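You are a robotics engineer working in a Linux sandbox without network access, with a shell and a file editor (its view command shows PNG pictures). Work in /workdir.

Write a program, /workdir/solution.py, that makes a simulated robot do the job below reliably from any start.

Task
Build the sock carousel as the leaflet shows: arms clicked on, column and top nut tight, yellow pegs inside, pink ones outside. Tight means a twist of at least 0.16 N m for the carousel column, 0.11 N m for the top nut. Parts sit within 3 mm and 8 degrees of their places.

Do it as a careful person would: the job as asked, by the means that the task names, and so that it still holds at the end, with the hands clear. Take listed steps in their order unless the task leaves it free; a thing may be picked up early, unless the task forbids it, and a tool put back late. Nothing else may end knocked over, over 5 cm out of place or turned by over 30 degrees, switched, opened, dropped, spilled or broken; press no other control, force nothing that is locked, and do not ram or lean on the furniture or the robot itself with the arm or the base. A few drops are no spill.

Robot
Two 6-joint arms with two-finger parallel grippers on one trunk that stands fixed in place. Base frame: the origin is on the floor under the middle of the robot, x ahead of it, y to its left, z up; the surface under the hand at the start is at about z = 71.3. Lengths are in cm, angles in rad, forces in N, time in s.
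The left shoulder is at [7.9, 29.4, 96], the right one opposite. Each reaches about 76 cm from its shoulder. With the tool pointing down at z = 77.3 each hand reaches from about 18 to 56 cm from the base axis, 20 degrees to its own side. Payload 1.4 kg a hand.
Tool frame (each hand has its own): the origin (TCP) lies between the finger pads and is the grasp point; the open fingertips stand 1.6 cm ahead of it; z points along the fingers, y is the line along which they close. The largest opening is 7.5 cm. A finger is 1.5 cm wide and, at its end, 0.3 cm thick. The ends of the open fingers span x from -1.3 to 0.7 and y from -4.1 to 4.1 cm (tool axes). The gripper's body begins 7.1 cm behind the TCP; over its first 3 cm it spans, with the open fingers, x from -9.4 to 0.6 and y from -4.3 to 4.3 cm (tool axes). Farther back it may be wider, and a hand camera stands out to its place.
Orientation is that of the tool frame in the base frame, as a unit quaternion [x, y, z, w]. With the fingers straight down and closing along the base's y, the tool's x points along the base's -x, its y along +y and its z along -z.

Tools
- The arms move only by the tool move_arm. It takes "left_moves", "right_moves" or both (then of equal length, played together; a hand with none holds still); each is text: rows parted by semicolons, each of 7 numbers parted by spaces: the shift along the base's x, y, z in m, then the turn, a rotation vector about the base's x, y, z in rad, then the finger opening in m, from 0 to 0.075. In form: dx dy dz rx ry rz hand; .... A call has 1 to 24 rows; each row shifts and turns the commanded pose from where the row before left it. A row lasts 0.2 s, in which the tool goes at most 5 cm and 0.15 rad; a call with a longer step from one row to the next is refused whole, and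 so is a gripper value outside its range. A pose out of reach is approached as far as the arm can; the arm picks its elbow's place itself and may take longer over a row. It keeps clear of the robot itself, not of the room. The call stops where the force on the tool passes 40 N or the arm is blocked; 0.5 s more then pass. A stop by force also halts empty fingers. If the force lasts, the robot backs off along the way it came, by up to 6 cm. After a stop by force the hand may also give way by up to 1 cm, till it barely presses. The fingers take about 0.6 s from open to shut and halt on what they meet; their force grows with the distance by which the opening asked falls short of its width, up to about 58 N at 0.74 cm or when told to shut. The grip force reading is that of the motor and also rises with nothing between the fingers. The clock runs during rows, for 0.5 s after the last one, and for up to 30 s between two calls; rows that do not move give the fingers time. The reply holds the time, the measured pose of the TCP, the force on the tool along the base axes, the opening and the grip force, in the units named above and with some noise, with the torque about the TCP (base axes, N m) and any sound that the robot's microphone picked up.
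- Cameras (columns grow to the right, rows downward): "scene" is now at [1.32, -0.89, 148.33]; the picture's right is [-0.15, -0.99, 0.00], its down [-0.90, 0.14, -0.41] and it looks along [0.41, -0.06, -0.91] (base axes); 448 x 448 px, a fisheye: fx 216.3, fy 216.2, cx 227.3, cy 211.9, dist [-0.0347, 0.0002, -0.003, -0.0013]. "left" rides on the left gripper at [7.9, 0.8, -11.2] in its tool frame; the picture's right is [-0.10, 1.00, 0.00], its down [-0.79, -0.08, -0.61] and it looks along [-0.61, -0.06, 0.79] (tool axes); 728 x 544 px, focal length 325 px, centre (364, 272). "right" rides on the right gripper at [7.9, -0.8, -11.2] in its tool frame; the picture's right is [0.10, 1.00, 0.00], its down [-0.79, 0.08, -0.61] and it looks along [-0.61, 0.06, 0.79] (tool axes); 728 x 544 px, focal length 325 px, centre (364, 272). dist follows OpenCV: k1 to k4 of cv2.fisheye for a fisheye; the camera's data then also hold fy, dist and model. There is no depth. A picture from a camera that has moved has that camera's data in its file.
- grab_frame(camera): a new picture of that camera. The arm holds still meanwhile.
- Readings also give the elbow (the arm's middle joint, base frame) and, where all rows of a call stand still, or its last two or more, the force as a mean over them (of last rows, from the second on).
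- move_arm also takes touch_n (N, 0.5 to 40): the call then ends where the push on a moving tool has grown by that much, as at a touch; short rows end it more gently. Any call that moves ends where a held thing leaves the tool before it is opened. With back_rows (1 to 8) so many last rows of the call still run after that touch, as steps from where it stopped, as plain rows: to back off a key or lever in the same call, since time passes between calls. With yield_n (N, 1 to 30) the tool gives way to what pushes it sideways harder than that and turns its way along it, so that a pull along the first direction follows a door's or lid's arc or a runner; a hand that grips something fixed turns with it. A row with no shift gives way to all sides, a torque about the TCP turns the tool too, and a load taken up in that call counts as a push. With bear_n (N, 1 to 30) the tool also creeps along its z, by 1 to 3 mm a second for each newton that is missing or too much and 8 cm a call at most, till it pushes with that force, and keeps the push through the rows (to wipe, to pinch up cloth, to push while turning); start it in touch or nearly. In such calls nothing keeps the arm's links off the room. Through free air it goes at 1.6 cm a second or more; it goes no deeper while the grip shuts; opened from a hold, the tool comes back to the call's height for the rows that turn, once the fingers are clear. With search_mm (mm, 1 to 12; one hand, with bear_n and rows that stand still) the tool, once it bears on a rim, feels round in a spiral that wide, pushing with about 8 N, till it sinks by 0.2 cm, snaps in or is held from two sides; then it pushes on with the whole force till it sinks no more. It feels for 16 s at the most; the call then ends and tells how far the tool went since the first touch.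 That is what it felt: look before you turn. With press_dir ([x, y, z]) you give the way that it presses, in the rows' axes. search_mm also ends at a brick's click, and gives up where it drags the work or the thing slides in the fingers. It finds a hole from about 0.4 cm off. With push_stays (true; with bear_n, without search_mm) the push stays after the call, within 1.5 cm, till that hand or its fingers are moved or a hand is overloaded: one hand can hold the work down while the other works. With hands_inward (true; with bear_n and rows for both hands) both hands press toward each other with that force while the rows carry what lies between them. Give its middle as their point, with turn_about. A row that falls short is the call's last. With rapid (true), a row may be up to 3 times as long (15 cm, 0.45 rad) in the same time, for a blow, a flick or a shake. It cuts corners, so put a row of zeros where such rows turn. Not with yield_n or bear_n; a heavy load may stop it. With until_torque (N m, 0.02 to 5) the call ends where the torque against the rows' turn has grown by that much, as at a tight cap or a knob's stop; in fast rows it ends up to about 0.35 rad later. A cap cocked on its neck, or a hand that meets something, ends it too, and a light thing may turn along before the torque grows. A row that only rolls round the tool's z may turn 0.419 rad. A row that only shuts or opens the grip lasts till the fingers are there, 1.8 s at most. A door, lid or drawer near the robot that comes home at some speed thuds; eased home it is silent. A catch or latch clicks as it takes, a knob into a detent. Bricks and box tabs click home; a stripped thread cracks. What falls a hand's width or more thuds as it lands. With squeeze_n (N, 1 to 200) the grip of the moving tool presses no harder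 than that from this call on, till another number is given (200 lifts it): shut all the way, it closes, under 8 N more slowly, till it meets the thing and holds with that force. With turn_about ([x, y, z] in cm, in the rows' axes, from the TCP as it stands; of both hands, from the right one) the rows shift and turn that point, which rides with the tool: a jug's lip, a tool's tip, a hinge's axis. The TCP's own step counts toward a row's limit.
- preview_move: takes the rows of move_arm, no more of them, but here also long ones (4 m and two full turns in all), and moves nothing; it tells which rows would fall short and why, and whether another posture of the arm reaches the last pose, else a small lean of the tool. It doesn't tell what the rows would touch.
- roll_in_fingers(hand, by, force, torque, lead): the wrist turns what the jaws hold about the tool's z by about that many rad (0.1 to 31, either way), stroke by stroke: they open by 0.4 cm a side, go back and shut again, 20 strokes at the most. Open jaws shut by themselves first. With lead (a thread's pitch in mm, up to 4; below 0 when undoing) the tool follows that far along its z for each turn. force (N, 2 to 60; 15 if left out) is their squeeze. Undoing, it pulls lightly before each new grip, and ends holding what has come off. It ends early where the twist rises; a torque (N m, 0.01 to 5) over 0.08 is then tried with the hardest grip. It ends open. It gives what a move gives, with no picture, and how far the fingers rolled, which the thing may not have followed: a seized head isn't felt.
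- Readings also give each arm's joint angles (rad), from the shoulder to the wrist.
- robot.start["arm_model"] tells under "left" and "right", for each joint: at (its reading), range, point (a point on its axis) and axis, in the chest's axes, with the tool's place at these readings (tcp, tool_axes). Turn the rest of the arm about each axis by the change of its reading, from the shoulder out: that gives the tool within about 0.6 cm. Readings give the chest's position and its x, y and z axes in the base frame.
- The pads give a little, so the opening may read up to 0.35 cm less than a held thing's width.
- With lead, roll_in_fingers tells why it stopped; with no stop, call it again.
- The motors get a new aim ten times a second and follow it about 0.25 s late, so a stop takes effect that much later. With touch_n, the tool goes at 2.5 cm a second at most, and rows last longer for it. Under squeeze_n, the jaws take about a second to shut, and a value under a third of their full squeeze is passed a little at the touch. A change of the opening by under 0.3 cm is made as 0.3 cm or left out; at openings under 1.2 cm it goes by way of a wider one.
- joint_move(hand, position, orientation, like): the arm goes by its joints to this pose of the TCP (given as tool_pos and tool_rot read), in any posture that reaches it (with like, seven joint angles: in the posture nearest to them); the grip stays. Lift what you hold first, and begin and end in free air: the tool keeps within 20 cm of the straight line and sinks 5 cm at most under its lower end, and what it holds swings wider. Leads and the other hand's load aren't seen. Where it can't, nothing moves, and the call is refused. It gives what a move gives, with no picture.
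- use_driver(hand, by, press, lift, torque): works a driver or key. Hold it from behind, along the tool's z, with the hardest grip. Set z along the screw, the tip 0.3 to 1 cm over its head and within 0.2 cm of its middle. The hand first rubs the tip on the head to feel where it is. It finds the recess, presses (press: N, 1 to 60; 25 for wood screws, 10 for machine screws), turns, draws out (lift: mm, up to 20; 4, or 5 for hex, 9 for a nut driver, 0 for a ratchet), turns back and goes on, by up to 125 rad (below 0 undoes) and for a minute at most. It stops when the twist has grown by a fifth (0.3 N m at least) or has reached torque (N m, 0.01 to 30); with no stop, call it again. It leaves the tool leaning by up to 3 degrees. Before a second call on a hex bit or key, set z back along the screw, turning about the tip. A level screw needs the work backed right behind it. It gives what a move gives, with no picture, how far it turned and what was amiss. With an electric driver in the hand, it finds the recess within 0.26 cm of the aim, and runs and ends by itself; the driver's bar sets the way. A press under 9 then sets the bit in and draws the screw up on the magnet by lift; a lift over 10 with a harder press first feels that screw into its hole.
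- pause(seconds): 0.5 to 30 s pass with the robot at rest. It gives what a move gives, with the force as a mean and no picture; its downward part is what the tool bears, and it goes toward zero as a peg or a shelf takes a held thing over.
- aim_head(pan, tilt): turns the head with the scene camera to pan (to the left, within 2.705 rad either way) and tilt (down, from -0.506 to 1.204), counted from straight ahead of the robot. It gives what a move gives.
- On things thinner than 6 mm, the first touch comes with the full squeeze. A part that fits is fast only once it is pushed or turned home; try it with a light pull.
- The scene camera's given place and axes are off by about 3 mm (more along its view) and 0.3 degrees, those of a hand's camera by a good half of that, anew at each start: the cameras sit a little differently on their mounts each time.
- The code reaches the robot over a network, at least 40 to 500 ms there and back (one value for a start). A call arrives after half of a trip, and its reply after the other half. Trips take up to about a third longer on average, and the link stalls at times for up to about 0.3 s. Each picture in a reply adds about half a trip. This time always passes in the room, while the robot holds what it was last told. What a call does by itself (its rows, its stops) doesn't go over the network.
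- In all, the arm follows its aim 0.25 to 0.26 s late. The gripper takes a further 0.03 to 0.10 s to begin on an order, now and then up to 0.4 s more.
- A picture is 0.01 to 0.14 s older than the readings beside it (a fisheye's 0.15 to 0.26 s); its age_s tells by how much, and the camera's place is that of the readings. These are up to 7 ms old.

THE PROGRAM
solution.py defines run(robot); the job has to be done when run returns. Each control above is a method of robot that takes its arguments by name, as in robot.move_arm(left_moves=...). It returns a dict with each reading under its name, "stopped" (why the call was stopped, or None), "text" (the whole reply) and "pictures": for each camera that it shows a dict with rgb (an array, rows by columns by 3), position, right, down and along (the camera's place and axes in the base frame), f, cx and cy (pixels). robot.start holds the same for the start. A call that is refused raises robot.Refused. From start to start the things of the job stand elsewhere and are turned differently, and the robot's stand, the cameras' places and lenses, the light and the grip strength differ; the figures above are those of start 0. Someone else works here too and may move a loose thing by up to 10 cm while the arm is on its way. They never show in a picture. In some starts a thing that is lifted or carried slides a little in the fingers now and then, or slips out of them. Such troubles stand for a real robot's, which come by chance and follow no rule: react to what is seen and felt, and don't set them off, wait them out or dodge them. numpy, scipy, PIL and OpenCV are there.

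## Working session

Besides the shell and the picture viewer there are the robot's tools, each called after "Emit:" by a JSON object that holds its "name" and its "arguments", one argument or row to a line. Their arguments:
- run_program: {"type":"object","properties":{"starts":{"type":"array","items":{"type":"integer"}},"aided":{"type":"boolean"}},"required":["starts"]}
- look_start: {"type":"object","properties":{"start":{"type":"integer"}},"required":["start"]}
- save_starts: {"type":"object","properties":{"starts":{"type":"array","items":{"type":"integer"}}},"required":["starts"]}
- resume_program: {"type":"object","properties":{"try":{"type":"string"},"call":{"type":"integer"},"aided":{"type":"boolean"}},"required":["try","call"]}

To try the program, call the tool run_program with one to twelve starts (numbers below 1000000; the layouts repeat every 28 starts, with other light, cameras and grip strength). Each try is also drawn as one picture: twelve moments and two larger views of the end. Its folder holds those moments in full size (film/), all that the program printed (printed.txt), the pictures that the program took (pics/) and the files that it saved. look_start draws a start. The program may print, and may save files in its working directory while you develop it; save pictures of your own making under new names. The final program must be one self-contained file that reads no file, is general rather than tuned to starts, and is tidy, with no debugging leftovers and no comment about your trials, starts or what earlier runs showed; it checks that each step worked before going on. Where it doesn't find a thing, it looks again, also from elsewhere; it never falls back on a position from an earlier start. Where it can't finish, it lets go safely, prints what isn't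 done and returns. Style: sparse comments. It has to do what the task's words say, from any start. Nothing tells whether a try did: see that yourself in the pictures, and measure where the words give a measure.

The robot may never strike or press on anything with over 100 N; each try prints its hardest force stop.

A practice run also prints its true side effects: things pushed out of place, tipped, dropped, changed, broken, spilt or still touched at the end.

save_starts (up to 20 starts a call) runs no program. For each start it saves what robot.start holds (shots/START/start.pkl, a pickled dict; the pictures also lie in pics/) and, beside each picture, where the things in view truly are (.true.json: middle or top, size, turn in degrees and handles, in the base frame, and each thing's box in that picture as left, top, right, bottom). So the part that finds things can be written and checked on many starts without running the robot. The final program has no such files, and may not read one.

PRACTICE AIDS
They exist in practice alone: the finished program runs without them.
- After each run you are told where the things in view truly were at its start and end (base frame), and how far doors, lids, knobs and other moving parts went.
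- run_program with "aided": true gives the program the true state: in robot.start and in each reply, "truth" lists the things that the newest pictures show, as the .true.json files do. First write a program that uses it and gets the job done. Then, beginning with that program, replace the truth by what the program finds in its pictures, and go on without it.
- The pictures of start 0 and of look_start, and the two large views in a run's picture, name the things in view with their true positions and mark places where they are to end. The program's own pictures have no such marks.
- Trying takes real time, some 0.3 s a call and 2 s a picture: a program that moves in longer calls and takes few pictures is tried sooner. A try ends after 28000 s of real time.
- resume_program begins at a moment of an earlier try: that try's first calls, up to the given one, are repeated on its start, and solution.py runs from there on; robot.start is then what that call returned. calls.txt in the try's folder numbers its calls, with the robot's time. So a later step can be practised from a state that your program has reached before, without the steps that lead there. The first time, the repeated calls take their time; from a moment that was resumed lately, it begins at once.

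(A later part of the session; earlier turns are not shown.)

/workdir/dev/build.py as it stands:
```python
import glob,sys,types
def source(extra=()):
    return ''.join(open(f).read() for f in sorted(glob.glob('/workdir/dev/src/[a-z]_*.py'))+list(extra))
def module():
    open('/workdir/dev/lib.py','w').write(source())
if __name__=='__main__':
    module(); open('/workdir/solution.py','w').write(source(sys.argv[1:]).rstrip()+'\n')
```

View /workdir/dev/a.png

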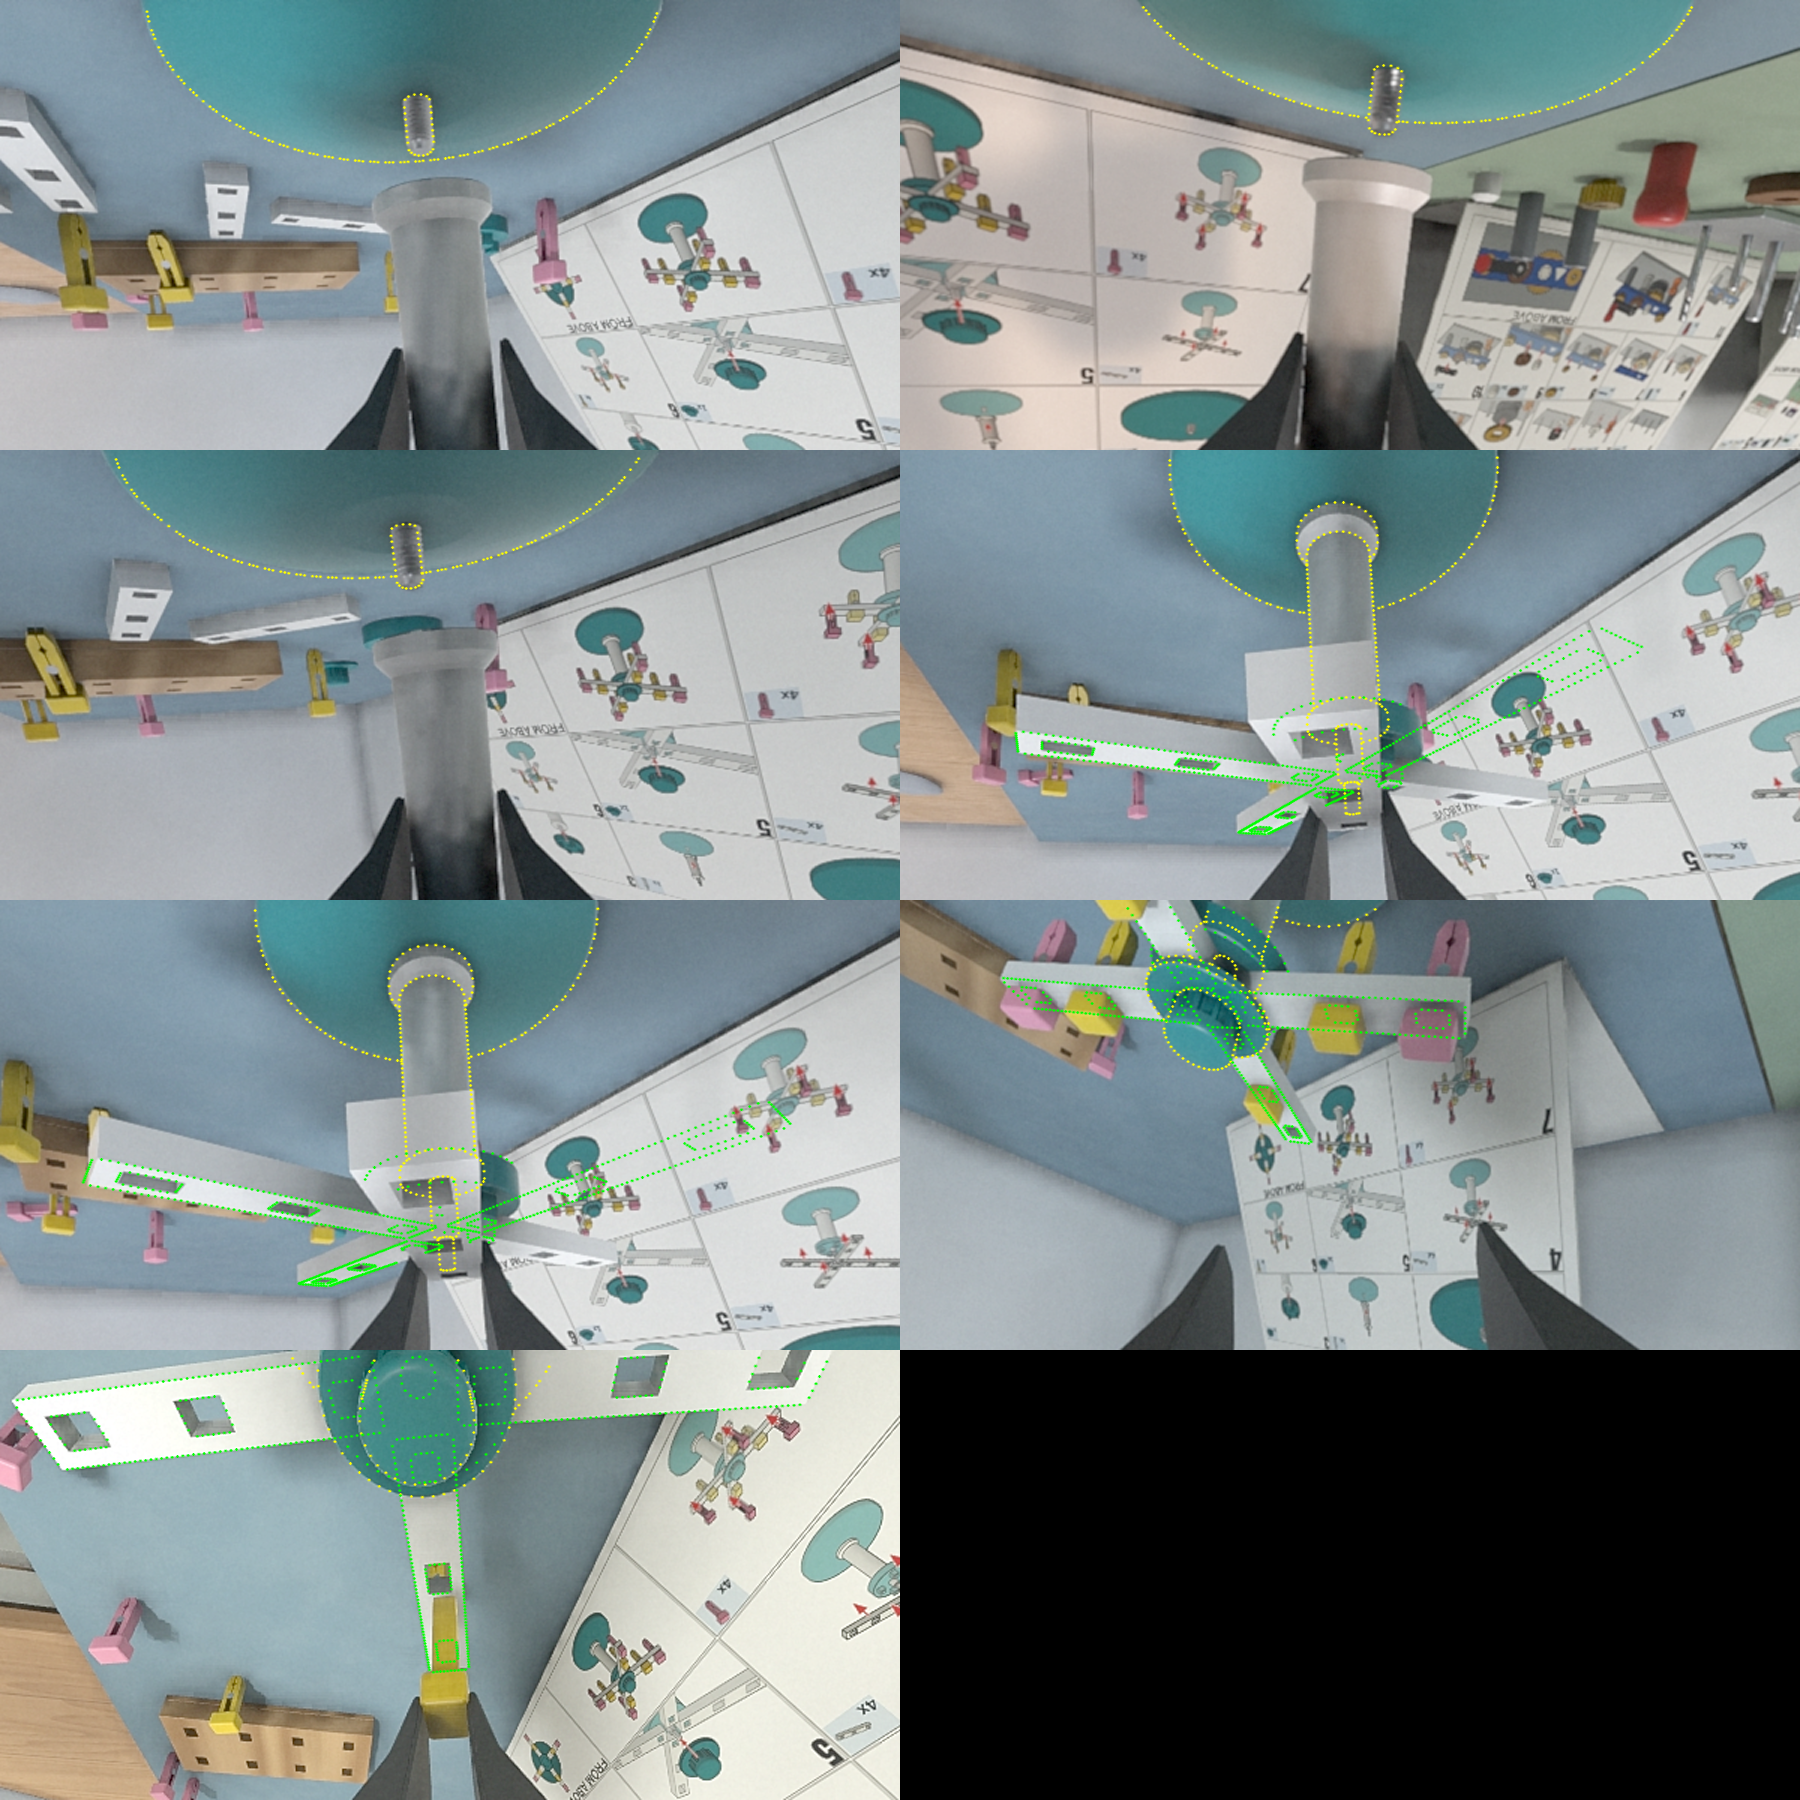

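```bash
cd /workdir && ls dev dev/src && wc -l dev/src/*.py && cat dev/go dev/simall && cat dev/final.py dev/final_main.py
```

```text
dev:
a.png
an1.py
armdb.py
b.png
ba0.py
ba1.pkl
ba1.py
base.py
brief.py
build.py
calfit.py
calls.py
coarse.pkl
colstat.py
devrun.py
dips.py
dips2.py
ed.py
events.py
explore1.py
explore2.py
explore3.py
explore4.py
explore5.py
explore6.py
film.py
final.py
final_main.py
fit0.py
go
helddb.py
jl.py
joints.py
kin.py
lay.py
lay0.png
lay1.png
lib.py
looks47_1.pkl
looks47_2.pkl
looks47_3.pkl
looks47_3_699.pkl
looks47_3_739.pkl
looks47_3_894.pkl
looks47_5.pkl
lying.py
maperr.py
models0.py
mounts.py
moved.py
near.py
notes.py
ortho.py
ov.py
ov0.py
ovs.py
p
pegdb.py
play.pkl
plot.py
pnp.py
pnp6.pkl
pnp7.1.pkl
pnp7.10.pkl
pnp7.17.pkl
py
rect.py
replay.py
resurvey.py
sheet.py
sim.py
simall
src
src047
src051
src055
src057
src059
sum.py
survey.py
survey0.png
survey1.png
survey2.png
t_a.py
t_bias.py
t_held.py
t_held2.py
t_lie.py
t_map.py
t_play.py
t_play2.py
t_room.py
t_yaw.py
tr
truth.pkl
truthdb.py
txt.py
x1.py
x10.py
x2.py
x3.py
x4.py
x5.py
x6.py
x7.py
x8.py
x9.py
xlib.py
zoom.py

dev/src:
a_geom.py
b_shapes.py
c_vision.py
d_arm.py
e_space.py
f_hand.py
g_job.py
h_build.py
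   106 dev/src/a_geom.py
   180 dev/src/b_shapes.py
   461 dev/src/c_vision.py
   324 dev/src/d_arm.py
   251 dev/src/e_space.py
   234 dev/src/f_hand.py
   364 dev/src/g_job.py
   823 dev/src/h_build.py
  2743 total
#!/bin/bash
# dev/go [RUN CALL [code]] : build solution.py that resumes from a saved state (or runs from the start)
cd /workdir
if [ -n "$1" ]; then d=$(ls -d runs/$(printf %03d ${1%%.*})_start$( [[ $1 == *.* ]] && echo ${1##*.} || echo '*')); echo $d; boot="robot,W=boot(robot,'/workdir/$d/state_$2.pkl')"; else boot="robot=Logged(robot); W=WORK[0]=Builder(robot)"; fi
cat > /tmp/main.py <<EOT
def run(robot):
    $boot
    try:
        ${3:-W.build()}
    except Exception: traceback.print_exc(file=sys.stdout)
    robot.save()
EOT
python3 dev/build.py dev/devrun.py dev/xlib.py /tmp/x.py /tmp/main.py && python3 -c "import solution" && python3 -m pyflakes solution.py 2>/dev/null | head
#!/bin/bash
cd /workdir; A=${1:-"list(range(28))"}
(timeout 570 python3 dev/sim.py "$A[::2]" a > /tmp/s1.txt 2>&1 &  timeout 570 python3 dev/sim.py "$A[1::2]" b > /tmp/s2.txt 2>&1; wait); cat /tmp/s1.txt /tmp/s2.txt | cut -c1-${2:-330}
import ast,sys; sys.path.insert(0,'/workdir/dev')
import build
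src=build.source().rstrip()+'\n'+open('/workdir/dev/final_main.py').read(); lines=src.split('\n'); drop=set()
for node in ast.walk(ast.parse(src)):
    if isinstance(node,ast.Expr) and isinstance(node.value,ast.Call) and getattr(node.value.func,'id','') in ('trace','debug','checkpoint') \
       or isinstance(node,ast.Assign) and ast.unparse(node.targets[0]).startswith('LAST'):
        drop|=set(range(node.lineno-1,node.end_lineno))
out='\n'.join(l for i,l in enumerate(lines) if i not in drop)
while '\n\n\n\n' in out: out=out.replace('\n\n\n\n','\n\n\n')
open(sys.argv[1] if len(sys.argv)>1 else '/workdir/solution.py','w').write(out.rstrip()+'\n')


def run(robot):
    builder = None
    try:
        builder = Builder(robot)
        builder.build()
        print('The carousel is built.')
    except (Trouble, robot.Refused) as trouble:
        print('Stopped: %s. Not done: %s.' % (trouble, builder.give_up() if builder else 'everything'))
```

```bash
cd /workdir && cat dev/src/h_build.py | sed -n 1,420p
```

```text
# ---------------------------------------------------------------- the carousel

HUB_SEAT, NUT_SEAT = FOOT_TOP + COLLAR_TOP, FOOT_TOP + SPINDLE_TOP
ARM_SLOTS = about(Z, yaws(4, 2 * PI)) @ pose([PIN_RADIUS - PIN_HOLE, 0, HUB_TOP])
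SAG = 0.065


@dataclass
class Fitting:
    """slots: where the parts of a kind belong, on the foot or on the hub. lip: the part's point that leads in.
    entry: its way from the first touch to the seat. weights: how much each miss counts then. rest: where it is let go."""
    slots: np.ndarray
    lip: tuple
    entry: float
    weights: np.ndarray
    rest: float = 0.0

    @property
    def hover(self):
        return self.entry - self.rest + 1.8


def tolerating(*slack, on_pin=False):
    """A pin that is pushed sideways turns with the hub, so such a miss also counts as a turn."""
    weights = np.diag(1 / np.array(slack))
    weights[5, 1] = -on_pin * weights[5, 5] / PIN_RADIUS
    return weights


ROUND = tolerating(0.08, 0.08, 0.3, 0.04, 0.04, 1)
SQUARE = tolerating(0.07, 0.3, 0.15, 0.05, 0.05, 0.025, on_pin=True)
FITTINGS = {COLUMN: Fitting(pose([FOOT_TOP * Z]), (0, 0, 0), STUD_TOP - FOOT_TOP, ROUND, 0.4),
            HUB: Fitting(pose([HUB_SEAT * Z]), (0, 0, 0), COLUMN_TOP - COLLAR_TOP, ROUND),
            ARM: Fitting(ARM_SLOTS, (PIN_HOLE, 0, 0), PIN_TOP - HUB_TOP,
                         tolerating(0.055, 0.07, 0.3, 0.04, 0.04, 0.045, on_pin=True)),
            NUT: Fitting(pose([NUT_SEAT * Z]), (0, 0, 0), COLUMN_TOP - SPINDLE_TOP, ROUND, 0.6),
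            **{kind: Fitting(ARM_SLOTS @ pose([PEG_HOLES[colour], 0, ARM_TOP - PEG_NECK]), (0, 0, 0), PEG_NECK,
                             tolerating(0.15, 0.04, 0.3, 0.05, 0.06, 0.06)) for colour, kind in PEGS.items()}}
ON_HUB = (ARM, *PEGS.values())


def find_arm(picture, guess, hole):
    """Fits an arm of the carousel that may lie a good way from guess."""
    def best(frames, count):
        return sorted(frames, key=lambda frame: -agreement(picture, ARM.shape, frame, 3))[:count]
    trials = best([guess @ pose([hole, 0.16 * across, 0], 0.04 * turn * Z) @ pose(-hole * X)
                   for across, turn in product(range(-5, 6), range(-3, 4))], 3)
    trials = [best(trial @ pose(np.outer(np.linspace(-1, 1, 13), X)), 1)[0] for trial in trials]
    prior = stiffness([0.15] * 3 + [0.025] * 3)
    return max((fit([picture], ARM.shape, trial, prior, reaches=(4, 3, 2, 2)) for trial in trials + [guess]),
               key=lambda result: result.met)


class Carousel:
    """What has been built. filled lists kinds with their slots' numbers. The hub spins and rocks on its spindle, and
    each arm keeps the skew with which it has clicked on."""

    def __init__(self, place):
        self.frame, self.filled, self.unchecked = pose([*place[:2], TABLE]), [], []
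        self.spun, self.skews, self.lost = np.eye(4), np.zeros(4), False
        self.update()

    def update(self):
        self.stem, self.rotor = Shape().add(FOOT.shape, UPRIGHT), Shape().add(DISC, UPRIGHT).add(PINS, UPRIGHT)
        for kind, index in self.filled:
            if kind in (COLUMN, ARM, NUT):
                (self.rotor if kind is ARM else self.stem).add(kind.shape, self.seat(kind, index))

    def add(self, kind, index):
        self.filled.append((kind, index))
        self.unchecked.append((kind, index))
        self.update()

    def remove(self, kind, index):
        self.filled.remove((kind, index))
        self.skews[index] *= kind is not ARM
        self.update()

    def count(self, kind):
        return (kind is FOOT) + sum(other is kind for other, _ in self.filled)

    @property
    def hub(self):
        return self.frame @ pose(HUB_SEAT * Z) @ self.spun

    def seat(self, kind, index):
        pin = ARM_SLOTS[index] @ pose(PIN_HOLE * X)
        return pin @ about(Z, self.skews[index] * (kind in ON_HUB)) @ inverse(pin) @ FITTINGS[kind].slots[index]

    def slot(self, kind, index):
        return (self.hub if kind in ON_HUB else self.frame) @ self.seat(kind, index)

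    def pegs(self):
        return [(kind.shape, self.slot(kind, index)) for kind, index in self.filled if kind in PEGS.values()]

    def pieces(self):
        return [(FOOT.shape, self.frame)] + [(kind.shape, self.slot(kind, index)) for kind, index in self.filled]

    def bodies(self):
        return [(self.stem, self.frame)] + [(self.rotor, self.hub)] * self.count(HUB) + self.pegs()

    def rockings(self):
        """The hub as it was, level, and sagging to its heavy side."""
        level = about(Z, heading(self.spun[:3, 0]))
        heavy = sum((ARM_SLOTS[index, :3, 0] for kind, index in self.filled if kind is ARM), np.zeros(3))
        sagging = level @ pose(1.6 * SAG * Z, SAG * np.cross(Z, unit(heavy)))
        return [self.spun, level] + [sagging] * bool(length(heavy) > 0.5) if self.count(ARM) else [level]

    def fit_stem(self, picture, shape, frame):
        prior = stiffness([0.4, 0.4, 0.12, 0.006, 0.006, 0.01])
        others = [(other, frame @ inverse(self.frame) @ place) for other, place in self.bodies()[1:]]
        return fit([picture.covered(others, 0.15)], shape, frame, prior, reaches=(8, 6, 4, 3, 2, 2))

    def fit_rotor(self, picture, foot, turn, slack):
        seat, scene = foot @ pose(HUB_SEAT * Z), picture.covered([(self.stem, foot)], -0.02)
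        turns = np.arange(-int(turn / 0.025), int(turn / 0.025) + 1) * 0.025
        trials = [(agreement(scene, self.rotor, seat @ about(Z, angle) @ rocking, 3) - 0.05 * min(abs(angle), 0.5),
                   seat @ about(Z, angle) @ rocking) for rocking in self.rockings()[:3 if turn else 1] for angle in turns]
        scene = scene.covered([(shape, seat @ self.spun @ inverse(self.hub) @ frame) for shape, frame in self.pegs()]
                              * (turn < 0.3), 0.1)
        prior = stiffness([slack, slack, 0.1, *[0.03 if self.count(ARM) else 0.003] * 2, 0.04 if turn else 0.012])
        return max((fit([scene], self.rotor, frame, prior, nudge(frame, np.r_[seat[:3, 3] - frame[:3, 3], 0, 0, 0]),
                        (8, 6) * (slack > 0.1) + (4, 3, 2, 2)) for _, frame in sorted(trials, key=lambda trial: -trial[0])[:4]),
                   key=lambda result: result.met)

    def locate(self, picture, turn=0.0):
        """Finds the foot, and the hub, which may have spun by turn; gives the foot's pose as this picture has it."""
        stem, least = self.fit_stem(picture, self.stem, self.frame), 0.5
        if stem.met < least and stem.count > 40:
            shapes, least = [self.stem] + [FOOT.shape] * (not self.count(HUB)), 0.35
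            guesses = [snap(picture, FOOT, self.frame, 3), *hunt(picture.covered(self.bodies()[1:], 0.5), self.stem, self.frame, 1.5)]
            stem = max(stem, *(self.fit_stem(picture, *pair) for pair in product(shapes, guesses)), key=lambda result: result.met)
        found = stem.met >= least
        foot = stem.frame if found else self.frame
        LAST[:] = stem, None
        if self.count(HUB):
            feet = [foot] if found else [foot, *shifted(foot, ring(0.8, 0, 6))]
            rotor = max((self.fit_rotor(picture, each, turn, 0.1 if found else 0.5) for each in feet), key=lambda result: result.met)
            if found and rotor.met < 0.5 and self.count(ARM):
                other = self.fit_rotor(picture, foot, PI / 4 if self.count(ARM) == ARM.count else PI, 0.1)
                rotor = other if other.met > max(rotor.met + 0.15, 0.55) else rotor
            LAST[1] = rotor
            if not found and rotor.met > 0.6:
                foot, found = shifted(foot, (rotor.frame - self.hub)[:3, 3]), True
            if found:
                self.spun = inverse(foot @ pose(HUB_SEAT * Z)) @ rotor.frame
        if not found and stem.count > 40:
            self.lost = True
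            raise Trouble('the carousel is not where it was')
        self.frame = pose([*foot[:2, 3], TABLE])
        return foot

    def seen_slot(self, picture, foot, kind, index):
        """A slot's pose in a picture that has the foot there. A peg's is taken from its own arm."""
        drift = foot @ inverse(self.frame)
        if kind not in PEGS.values():
            return drift @ self.slot(kind, index)
        scene = picture.covered([(self.stem, foot)] + [(shape, drift @ frame) for shape, frame in self.pegs()], 0.1)
        arm = find_arm(scene, drift @ self.slot(ARM, index), PEG_HOLES[kind.colour])
        trace('   arm', arm.met, arm.count, gap(arm.frame, drift @ self.slot(ARM, index)))
        LAST[2:] = [arm]
        if arm.met < 0.4:
            raise Trouble('the arm for the %s is not to be made out' % kind.name)
        return arm.frame @ inverse(self.seat(ARM, index)) @ self.seat(kind, index)

    def sight(self, picture, kind, index, turn=0.0):
        return self.seen_slot(picture, self.locate(picture, turn), kind, index)

    def inspect(self, picture, foot, kind, index):
        """How far above its seat a fitted part stands: inf if it is missing, nan if this picture cannot tell."""
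        try:
            seat, lip = self.seen_slot(picture, foot, kind, index), FITTINGS[kind].lip
        except Trouble:
            return np.nan
        others = [(entry[0].shape, foot @ inverse(self.frame) @ self.slot(*entry)) for entry in self.filled if entry != (kind, index)]
        scene = picture.covered([(FOOT.shape, foot)] + others, -0.02).tinted(kind.colour)
        trials = shifted(seat, np.outer(np.arange(0, FITTINGS[kind].entry, 0.15), Z))
        start = max(trials, key=lambda frame: agreement(scene, kind.shape, frame, 3))
        result = fit([scene], kind.shape, start, stiffness([0.06, 0.06, 0.2, 0.02, 0.02, 0.02]), reaches=(4, 3, 2, 2))
        points = carry(result.frame, 0.8 * cloud(kind.shape, 0.4) + 0.2 * kind.shape.middle)
        shown = scene.shows(points)
        colour = picture.masks[kind.colour][picture.index(points[shown])].sum() / (shown.sum() + 1)
        height = point(result.frame - seat, lip)[2]
        trace('inspect', kind.name, index, height, 'met', result.met, result.count, 'colour', colour, shown.mean())
        if shown.mean() < 0.2 or result.count < 20:
            return np.nan
        return height if result.met > 0.4 and colour > 0.3 else np.inf if colour < 0.3 else np.nan


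LAST = []


# ---------------------------------------------------------------- building

def regard_load(hand, picture):
    """Finds how the part sits in the fingers; it can slide and swivel between the pads."""
    load, pads = hand.load, hand.here @ pose(0.7 * Z)
    shape, scene, last = load.kind.shape, picture.tinted(load.kind.colour), hand.here @ load.seat

    def fit_from(start, centre):
        arm = lever(pads[:3, 3] - centre[:3, 3])
        prior = arm.T @ stiffness([0.2, 0.06, 0.15, 0.02, 0.06, 0.02], pads[:3, :3]) @ arm
        return fit([scene], shape, start, prior, centre, (7, 5, 4, 3, 2, 2))
    result = fit_from(last, hand.here @ load.taken)
    if result.met < 0.7:
        slips = [pads @ pose([0.3 * x, 0, 0.3 * z], 0.1 * turn * Y) @ inverse(pads) @ last
                 for x, z, turn in product(range(-3, 4), repeat=3)]
        slips.sort(key=lambda frame: -agreement(scene, shape, frame, 4))
        other = max((fit_from(slip, slip) for slip in slips[:5]), key=lambda option: option.met)
        if other.met > result.met + 0.1:
            result, load.taken = other, inverse(hand.here) @ other.frame
    load.seat = inverse(hand.here) @ result.frame
    trace('   held', result.met, result.count, load.seat[:3, 3])
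    return result.met


def skew_of(arm, slot):
    """How far an arm on its pin is turned from straight out, by the hub's turn and by where the hub's middle lies."""
    middle = point(inverse(arm) @ slot, (PIN_HOLE - PIN_RADIUS) * X)
    return (gap(arm, slot)[5] + middle[1] / PIN_RADIUS) / 2


class Hunch:
    """Guesses at how far a slot truly lies from where it is seen. A picture tells least along its line of sight."""
    GRID = np.array(list(product(np.linspace(-3, 3, 25), *[np.linspace(-3, 3, 7)] * 2)))

    def __init__(self, sight, weights):
        self.errors = self.GRID @ [0.2 * sight, 0.045 * X, 0.045 * Y] - 0.04 * sight
        self.odds, self.weights, self.heights = (1 + self.GRID ** 2 / 6).prod(1) ** -3.5, weights, []

    def chance(self, misses):
        return np.exp(-length(misses @ self.weights) ** 2 / 2)

    def best(self):
        fitness = 0.05 + np.exp(-(np.mean(self.heights or [0], 0) / 0.08) ** 2 / 2)
        shares = self.chance(self.errors[:, None] - self.errors) * self.odds * fitness
        return np.average(self.errors, 0, shares[shares.sum(1).argmax()])

    def landed(self, aimed, seen):
        """The load has come down on the rim, or on its bevel; it was aimed, and is seen, this far from the rim's middle."""
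        misses = seen - self.errors
        self.heights.append(misses[:, 2] + 0.1 * self.chance(misses / 2))
        self.odds *= (1 - 0.7 * self.chance(misses)) * (1 - 0.5 * self.chance(aimed - self.errors))


SWEEP = 1.8


@dataclass
class Thread:
    """knob: the height at which the part is turned; twist: the reading at which it is tight, joint friction included."""
    knob: float
    strokes: int
    twist: float


THREADS = {COLUMN: Thread(7.5, 7, 0.42), NUT: Thread(2.2, 12, 0.36)}


def cheapest(moves):
    return min((move.cost for move in moves), default=np.inf)


class Builder(Workplace):
    def confirm(self, picture, part, guess, planned, slack):
        """The motion that takes the part from planned to where this picture has it, near guess. A flat view does not
        tell how a standing peg is turned."""
        kind, corners = part.kind, carry(part.frame, part.kind.shape.corners)
        others = [(other.kind.shape, guess @ inverse(kind.like(part.frame, guess)) @ other.frame)
                  for other in self.map.parts if other is not part and length(other.middle - part.middle) < 15]
        others = [(shape, frame) for shape, frame in others + [(CHEST, UPRIGHT), (LEAFLET, self.room.leaflet)] + self.carousel.pieces()
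                  if shape.hides(carry(inverse(frame), corners), point(inverse(frame), picture.eye)).any()]
        scene = picture.covered(others, 0.05)
        sighting = judge(scene, kind, guess, 0, 0.2)
        if sighting.fit.met < 0.65:
            sighting = max(sighting, judge(scene, kind, snap(scene, kind, guess, 1.5), 0, 0.2), key=lambda one: one.fit.met)
        seen, inside = coverage(scene, kind, sighting.fit.frame)[:2]
        frame = shifted(sighting.frame, point(sighting.fit.frame - sighting.frame, kind.shape.middle))
        if kind in PEGS.values() and part.upright and unit(picture.eye - part.middle)[2] < 0.4:
            frame = nudge(frame, gap(kind.like(guess, frame), frame) * [0, 0, 0, 1, 1, 1])
        trace('confirm', kind.name, sighting.fit.met, sighting.fit.count, inside, seen, gap(frame, planned), gap(frame, sighting.frame)[:3])
        if part not in self.map.parts or sighting.fit.met < 0.45 or sighting.fit.met + inside < 1.05:
            if part in self.map.parts and others and seen < 0.35 and part.looks > 2:
                return kind.like(guess, planned) @ inverse(planned)
            part.merit *= 0.8 if inside > 0.2 else 0.5
        elif self.map.agrees(replace(part, frame=frame), planned, slack):
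            return kind.like(frame, planned) @ inverse(planned)
        else:
            self.map.put(kind, shifted(sighting.frame, (part.rest - sighting.frame)[2, 3] * Z), 0.6, part)
        raise Trouble('the %s is not where it was' % kind.name)

    def approach(self, move, way, opening):
        """Comes to within way of a grip and looks at the part again; gives the motion that mends the plan."""
        hand, part, planned = move.hand, move.part, move.part.frame
        self.travel(hand, hand.joints_for(shifted(move.source @ move.grip.frames[0], way)), opening)
        picture = self.scan(hand)
        picture.camera, guess = hand.here @ hand.lens(), part.frame
        for seen, relative, _ in picture.view.notes:
            if seen is part:
                guess = shifted(guess, point(picture.camera @ relative - guess, part.kind.shape.middle))
        return self.confirm(picture, part, guess, planned, 1.3)

    def pick(self, move):
        hand, part, grip, width = move.hand, move.part, move.grip.frames[0], move.grip.widths[0]
        planned, tool = part.frame, move.source @ grip
        motion = self.approach(move, -6 * tool[:3, 2], width + 1.9)
        hand.settle(motion @ tool @ pose(-2.4 * Z), 0.3, 3)
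        tool = self.confirm(hand.look(), part, motion @ planned, motion @ planned, 0.5) @ motion @ tool
        # this posture is shunned from now on, unless the grip takes
        hand.failures.append(hand.joints_for(move.source @ grip))
        if not hand.slide(tool, 0.8):
            raise Trouble('something is in the way of the %s' % part.kind.name)
        hand.settle(tool, 0.3, 3)
        trace('pick miss', gap(tool, hand.here))
        if length(gap(tool, hand.here)[:3]) > 0.7:
            raise Trouble('the fingers do not get round the %s' % part.kind.name)
        hand.stay(1, 0, squeeze_n=200)
        self.map.parts.remove(part)
        if part.kind in PEGS.values() and part.upright and move.index is None:
            move = move.settled(hand.width)
        step = gap(inverse(hand.here) @ tool, UPRIGHT) * [1, 0, 1, 0, 1, 0]
        seat = pose(step[:3], step[3:]) @ inverse(move.grip.frames[0])
        hand.load = Load(part.kind, seat, seat, move.grip.widths[0], move)
        hand.check_load()
        hand.failures.pop()
        hand.lift(4)
        hand.check_load()

    def drag(self, move):
        hand, part, handle = move.hand, move.part, move.handle
        tool = self.approach(move, 4 * Z, 0.0) @ move.source @ move.grip.frames[0]
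        hand.settle(shifted(tool, 1.3 * Z), 0.25, 3)
        hand.failures.append(hand.joints)
        hand.slide(tool, 0.4, push=0.8 * handle.push)
        start = hand.here
        trace('drag from', gap(start, tool), hand.force, near(hand.robot, part.kind.name, part.middle, 8))
        hand.slide(shifted(tool, move.way / handle.share), 0.6, push=handle.push)
        self.map.put(part.kind, shifted(part.frame, handle.share * (hand.here - start)[:3, 3] * (X + Y)), 0.55, part)
        trace('drag to', gap(hand.here, tool), hand.force, move.way)
        hand.lift(4, 0.8)
        self.scan(hand)
        trace('dragged', near(hand.robot, part.kind.name.split()[-1], part.middle, 12))
        if any(length(other.middle - part.middle) < 0.25 * length(move.way) for other in self.map.of(part.kind)):
            raise Trouble('the %s does not follow the fingertips' % part.kind.name)
        hand.failures.pop()

    def let_go(self, hand, way):
        hand.stay(2, hand.load.width + 1.2)
        hand.load = None
        hand.slide(shifted(hand.here, 1.5 * unit(way)), 0.8)
        hand.slide(shifted(hand.here, way - 1.5 * unit(way)))

    def set_down(self, hand, target):
        """Puts the load on the table, as nearly at target as the way it sits in the fingers allows."""
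        load = hand.load

        def best_tool():
            exact, planned = target @ inverse(load.seat), target @ load.move.grip.frames[0]
            tools = nudge(exact, np.outer(np.linspace(0, 1, 8), gap(planned, exact)))
            fits = hand.reaches(tools) & hand.reaches(shifted(tools, 3 * Z))
            chosen = tools[fits.argmax() if fits.any() else -1]
            return shifted(chosen, (carry(exact, load.points)[:, 2].min() - carry(chosen, load.points)[:, 2].min()) * Z)
        self.travel(hand, hand.joints_for(shifted(best_tool(), 3 * Z)))
        hand.check_load()
        regard_load(hand, hand.look())
        tool = best_tool()
        hand.settle(shifted(tool, 0.7 * Z), 0.15, 3)
        hand.land(tool)
        trace('set down', near(hand.robot, load.kind.name.split()[-1], target[:3, 3], 8))
        self.map.put(load.kind, shifted(target, (hand.here @ load.seat - target)[:3, 3] * (X + Y)), 0.7)
        self.let_go(hand, -6 * hand.here[:3, 2] if hand.here[2, 2] > -0.54 else 5 * Z)
        self.scan(hand)

    def aim_load(self, hand, index, turn, free=True):
        """Looks at the carousel, and at the load while that hangs free; gives the pose of the load's slot."""
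        hand.check_load()
        picture, kind = hand.look(), hand.load.kind
        if free and regard_load(hand, picture) < 0.45:
            raise Trouble('the %s is not held as it should be' % kind.name)
        held = hand.here @ hand.load.seat
        picture.cover(kind.shape, held, 0.1)
        slot = kind.like(self.carousel.sight(picture, kind, index, turn), held)
        debug(hand, picture, held, slot)
        return slot

    def line_up(self, hand, index, offset):
        """Brings the load's lip to just above the rim of its slot, offset from where that is seen; gives this rim."""
        kind, fitting = hand.load.kind, FITTINGS[hand.load.kind]
        for look in range(5):
            rim = shifted(self.aim_load(hand, index, 0.2 * (look == 0)), fitting.entry * Z + offset) @ pose(fitting.lip)
            tip = hand.load.seat @ pose(fitting.lip)
            over = (hand.here @ tip - rim)[:3, 3]
            if over[2] < -0.1 and length(over[:2]) < 0.35:
                return rim
            if not hand.reaches(shifted(rim, np.outer([1, fitting.rest - fitting.entry], Z)) @ inverse(tip)).all():
                raise Trouble('the %s is held too much askew' % kind.name)
            aim = tip, rim, 0.45, fitting.weights
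            miss = length(hand.miss(*aim)[0])
            trace('   miss', hand.miss(*aim)[0])
            if look and miss < 0.7 + 0.25 * look:
                break
            if miss > 4:
                hand.settle(shifted(rim, (1.1 if over[2] > 1.4 else 0.55) * Z) @ inverse(tip), 0.3, 2)
            if miss <= 4 or over[2] <= 1.4:
                hand.trim(*aim)
        if length(hand.miss(*aim)[0]) > 4:
            raise Trouble('the %s does not come in line' % kind.name)
        return rim

    def insert(self, hand, index):
        """Dips the load past the rim of its slot and takes it home; learns from each landing on the rim."""
        load, fitting = hand.load, FITTINGS[hand.load.kind]
        sight = unit(hand.here[:3] @ (load.seat @ pose(fitting.lip) - hand.lens())[:, 3])
        hunch = Hunch(sight, self.carousel.slot(load.kind, index)[:3, :2] @ fitting.weights[:2, :2])
        is_peg = load.kind in PEGS.values()
        for dips in range(10):
            error = hunch.best()
            rim, tip = self.line_up(hand, index, error), load.seat @ pose(fitting.lip)
```

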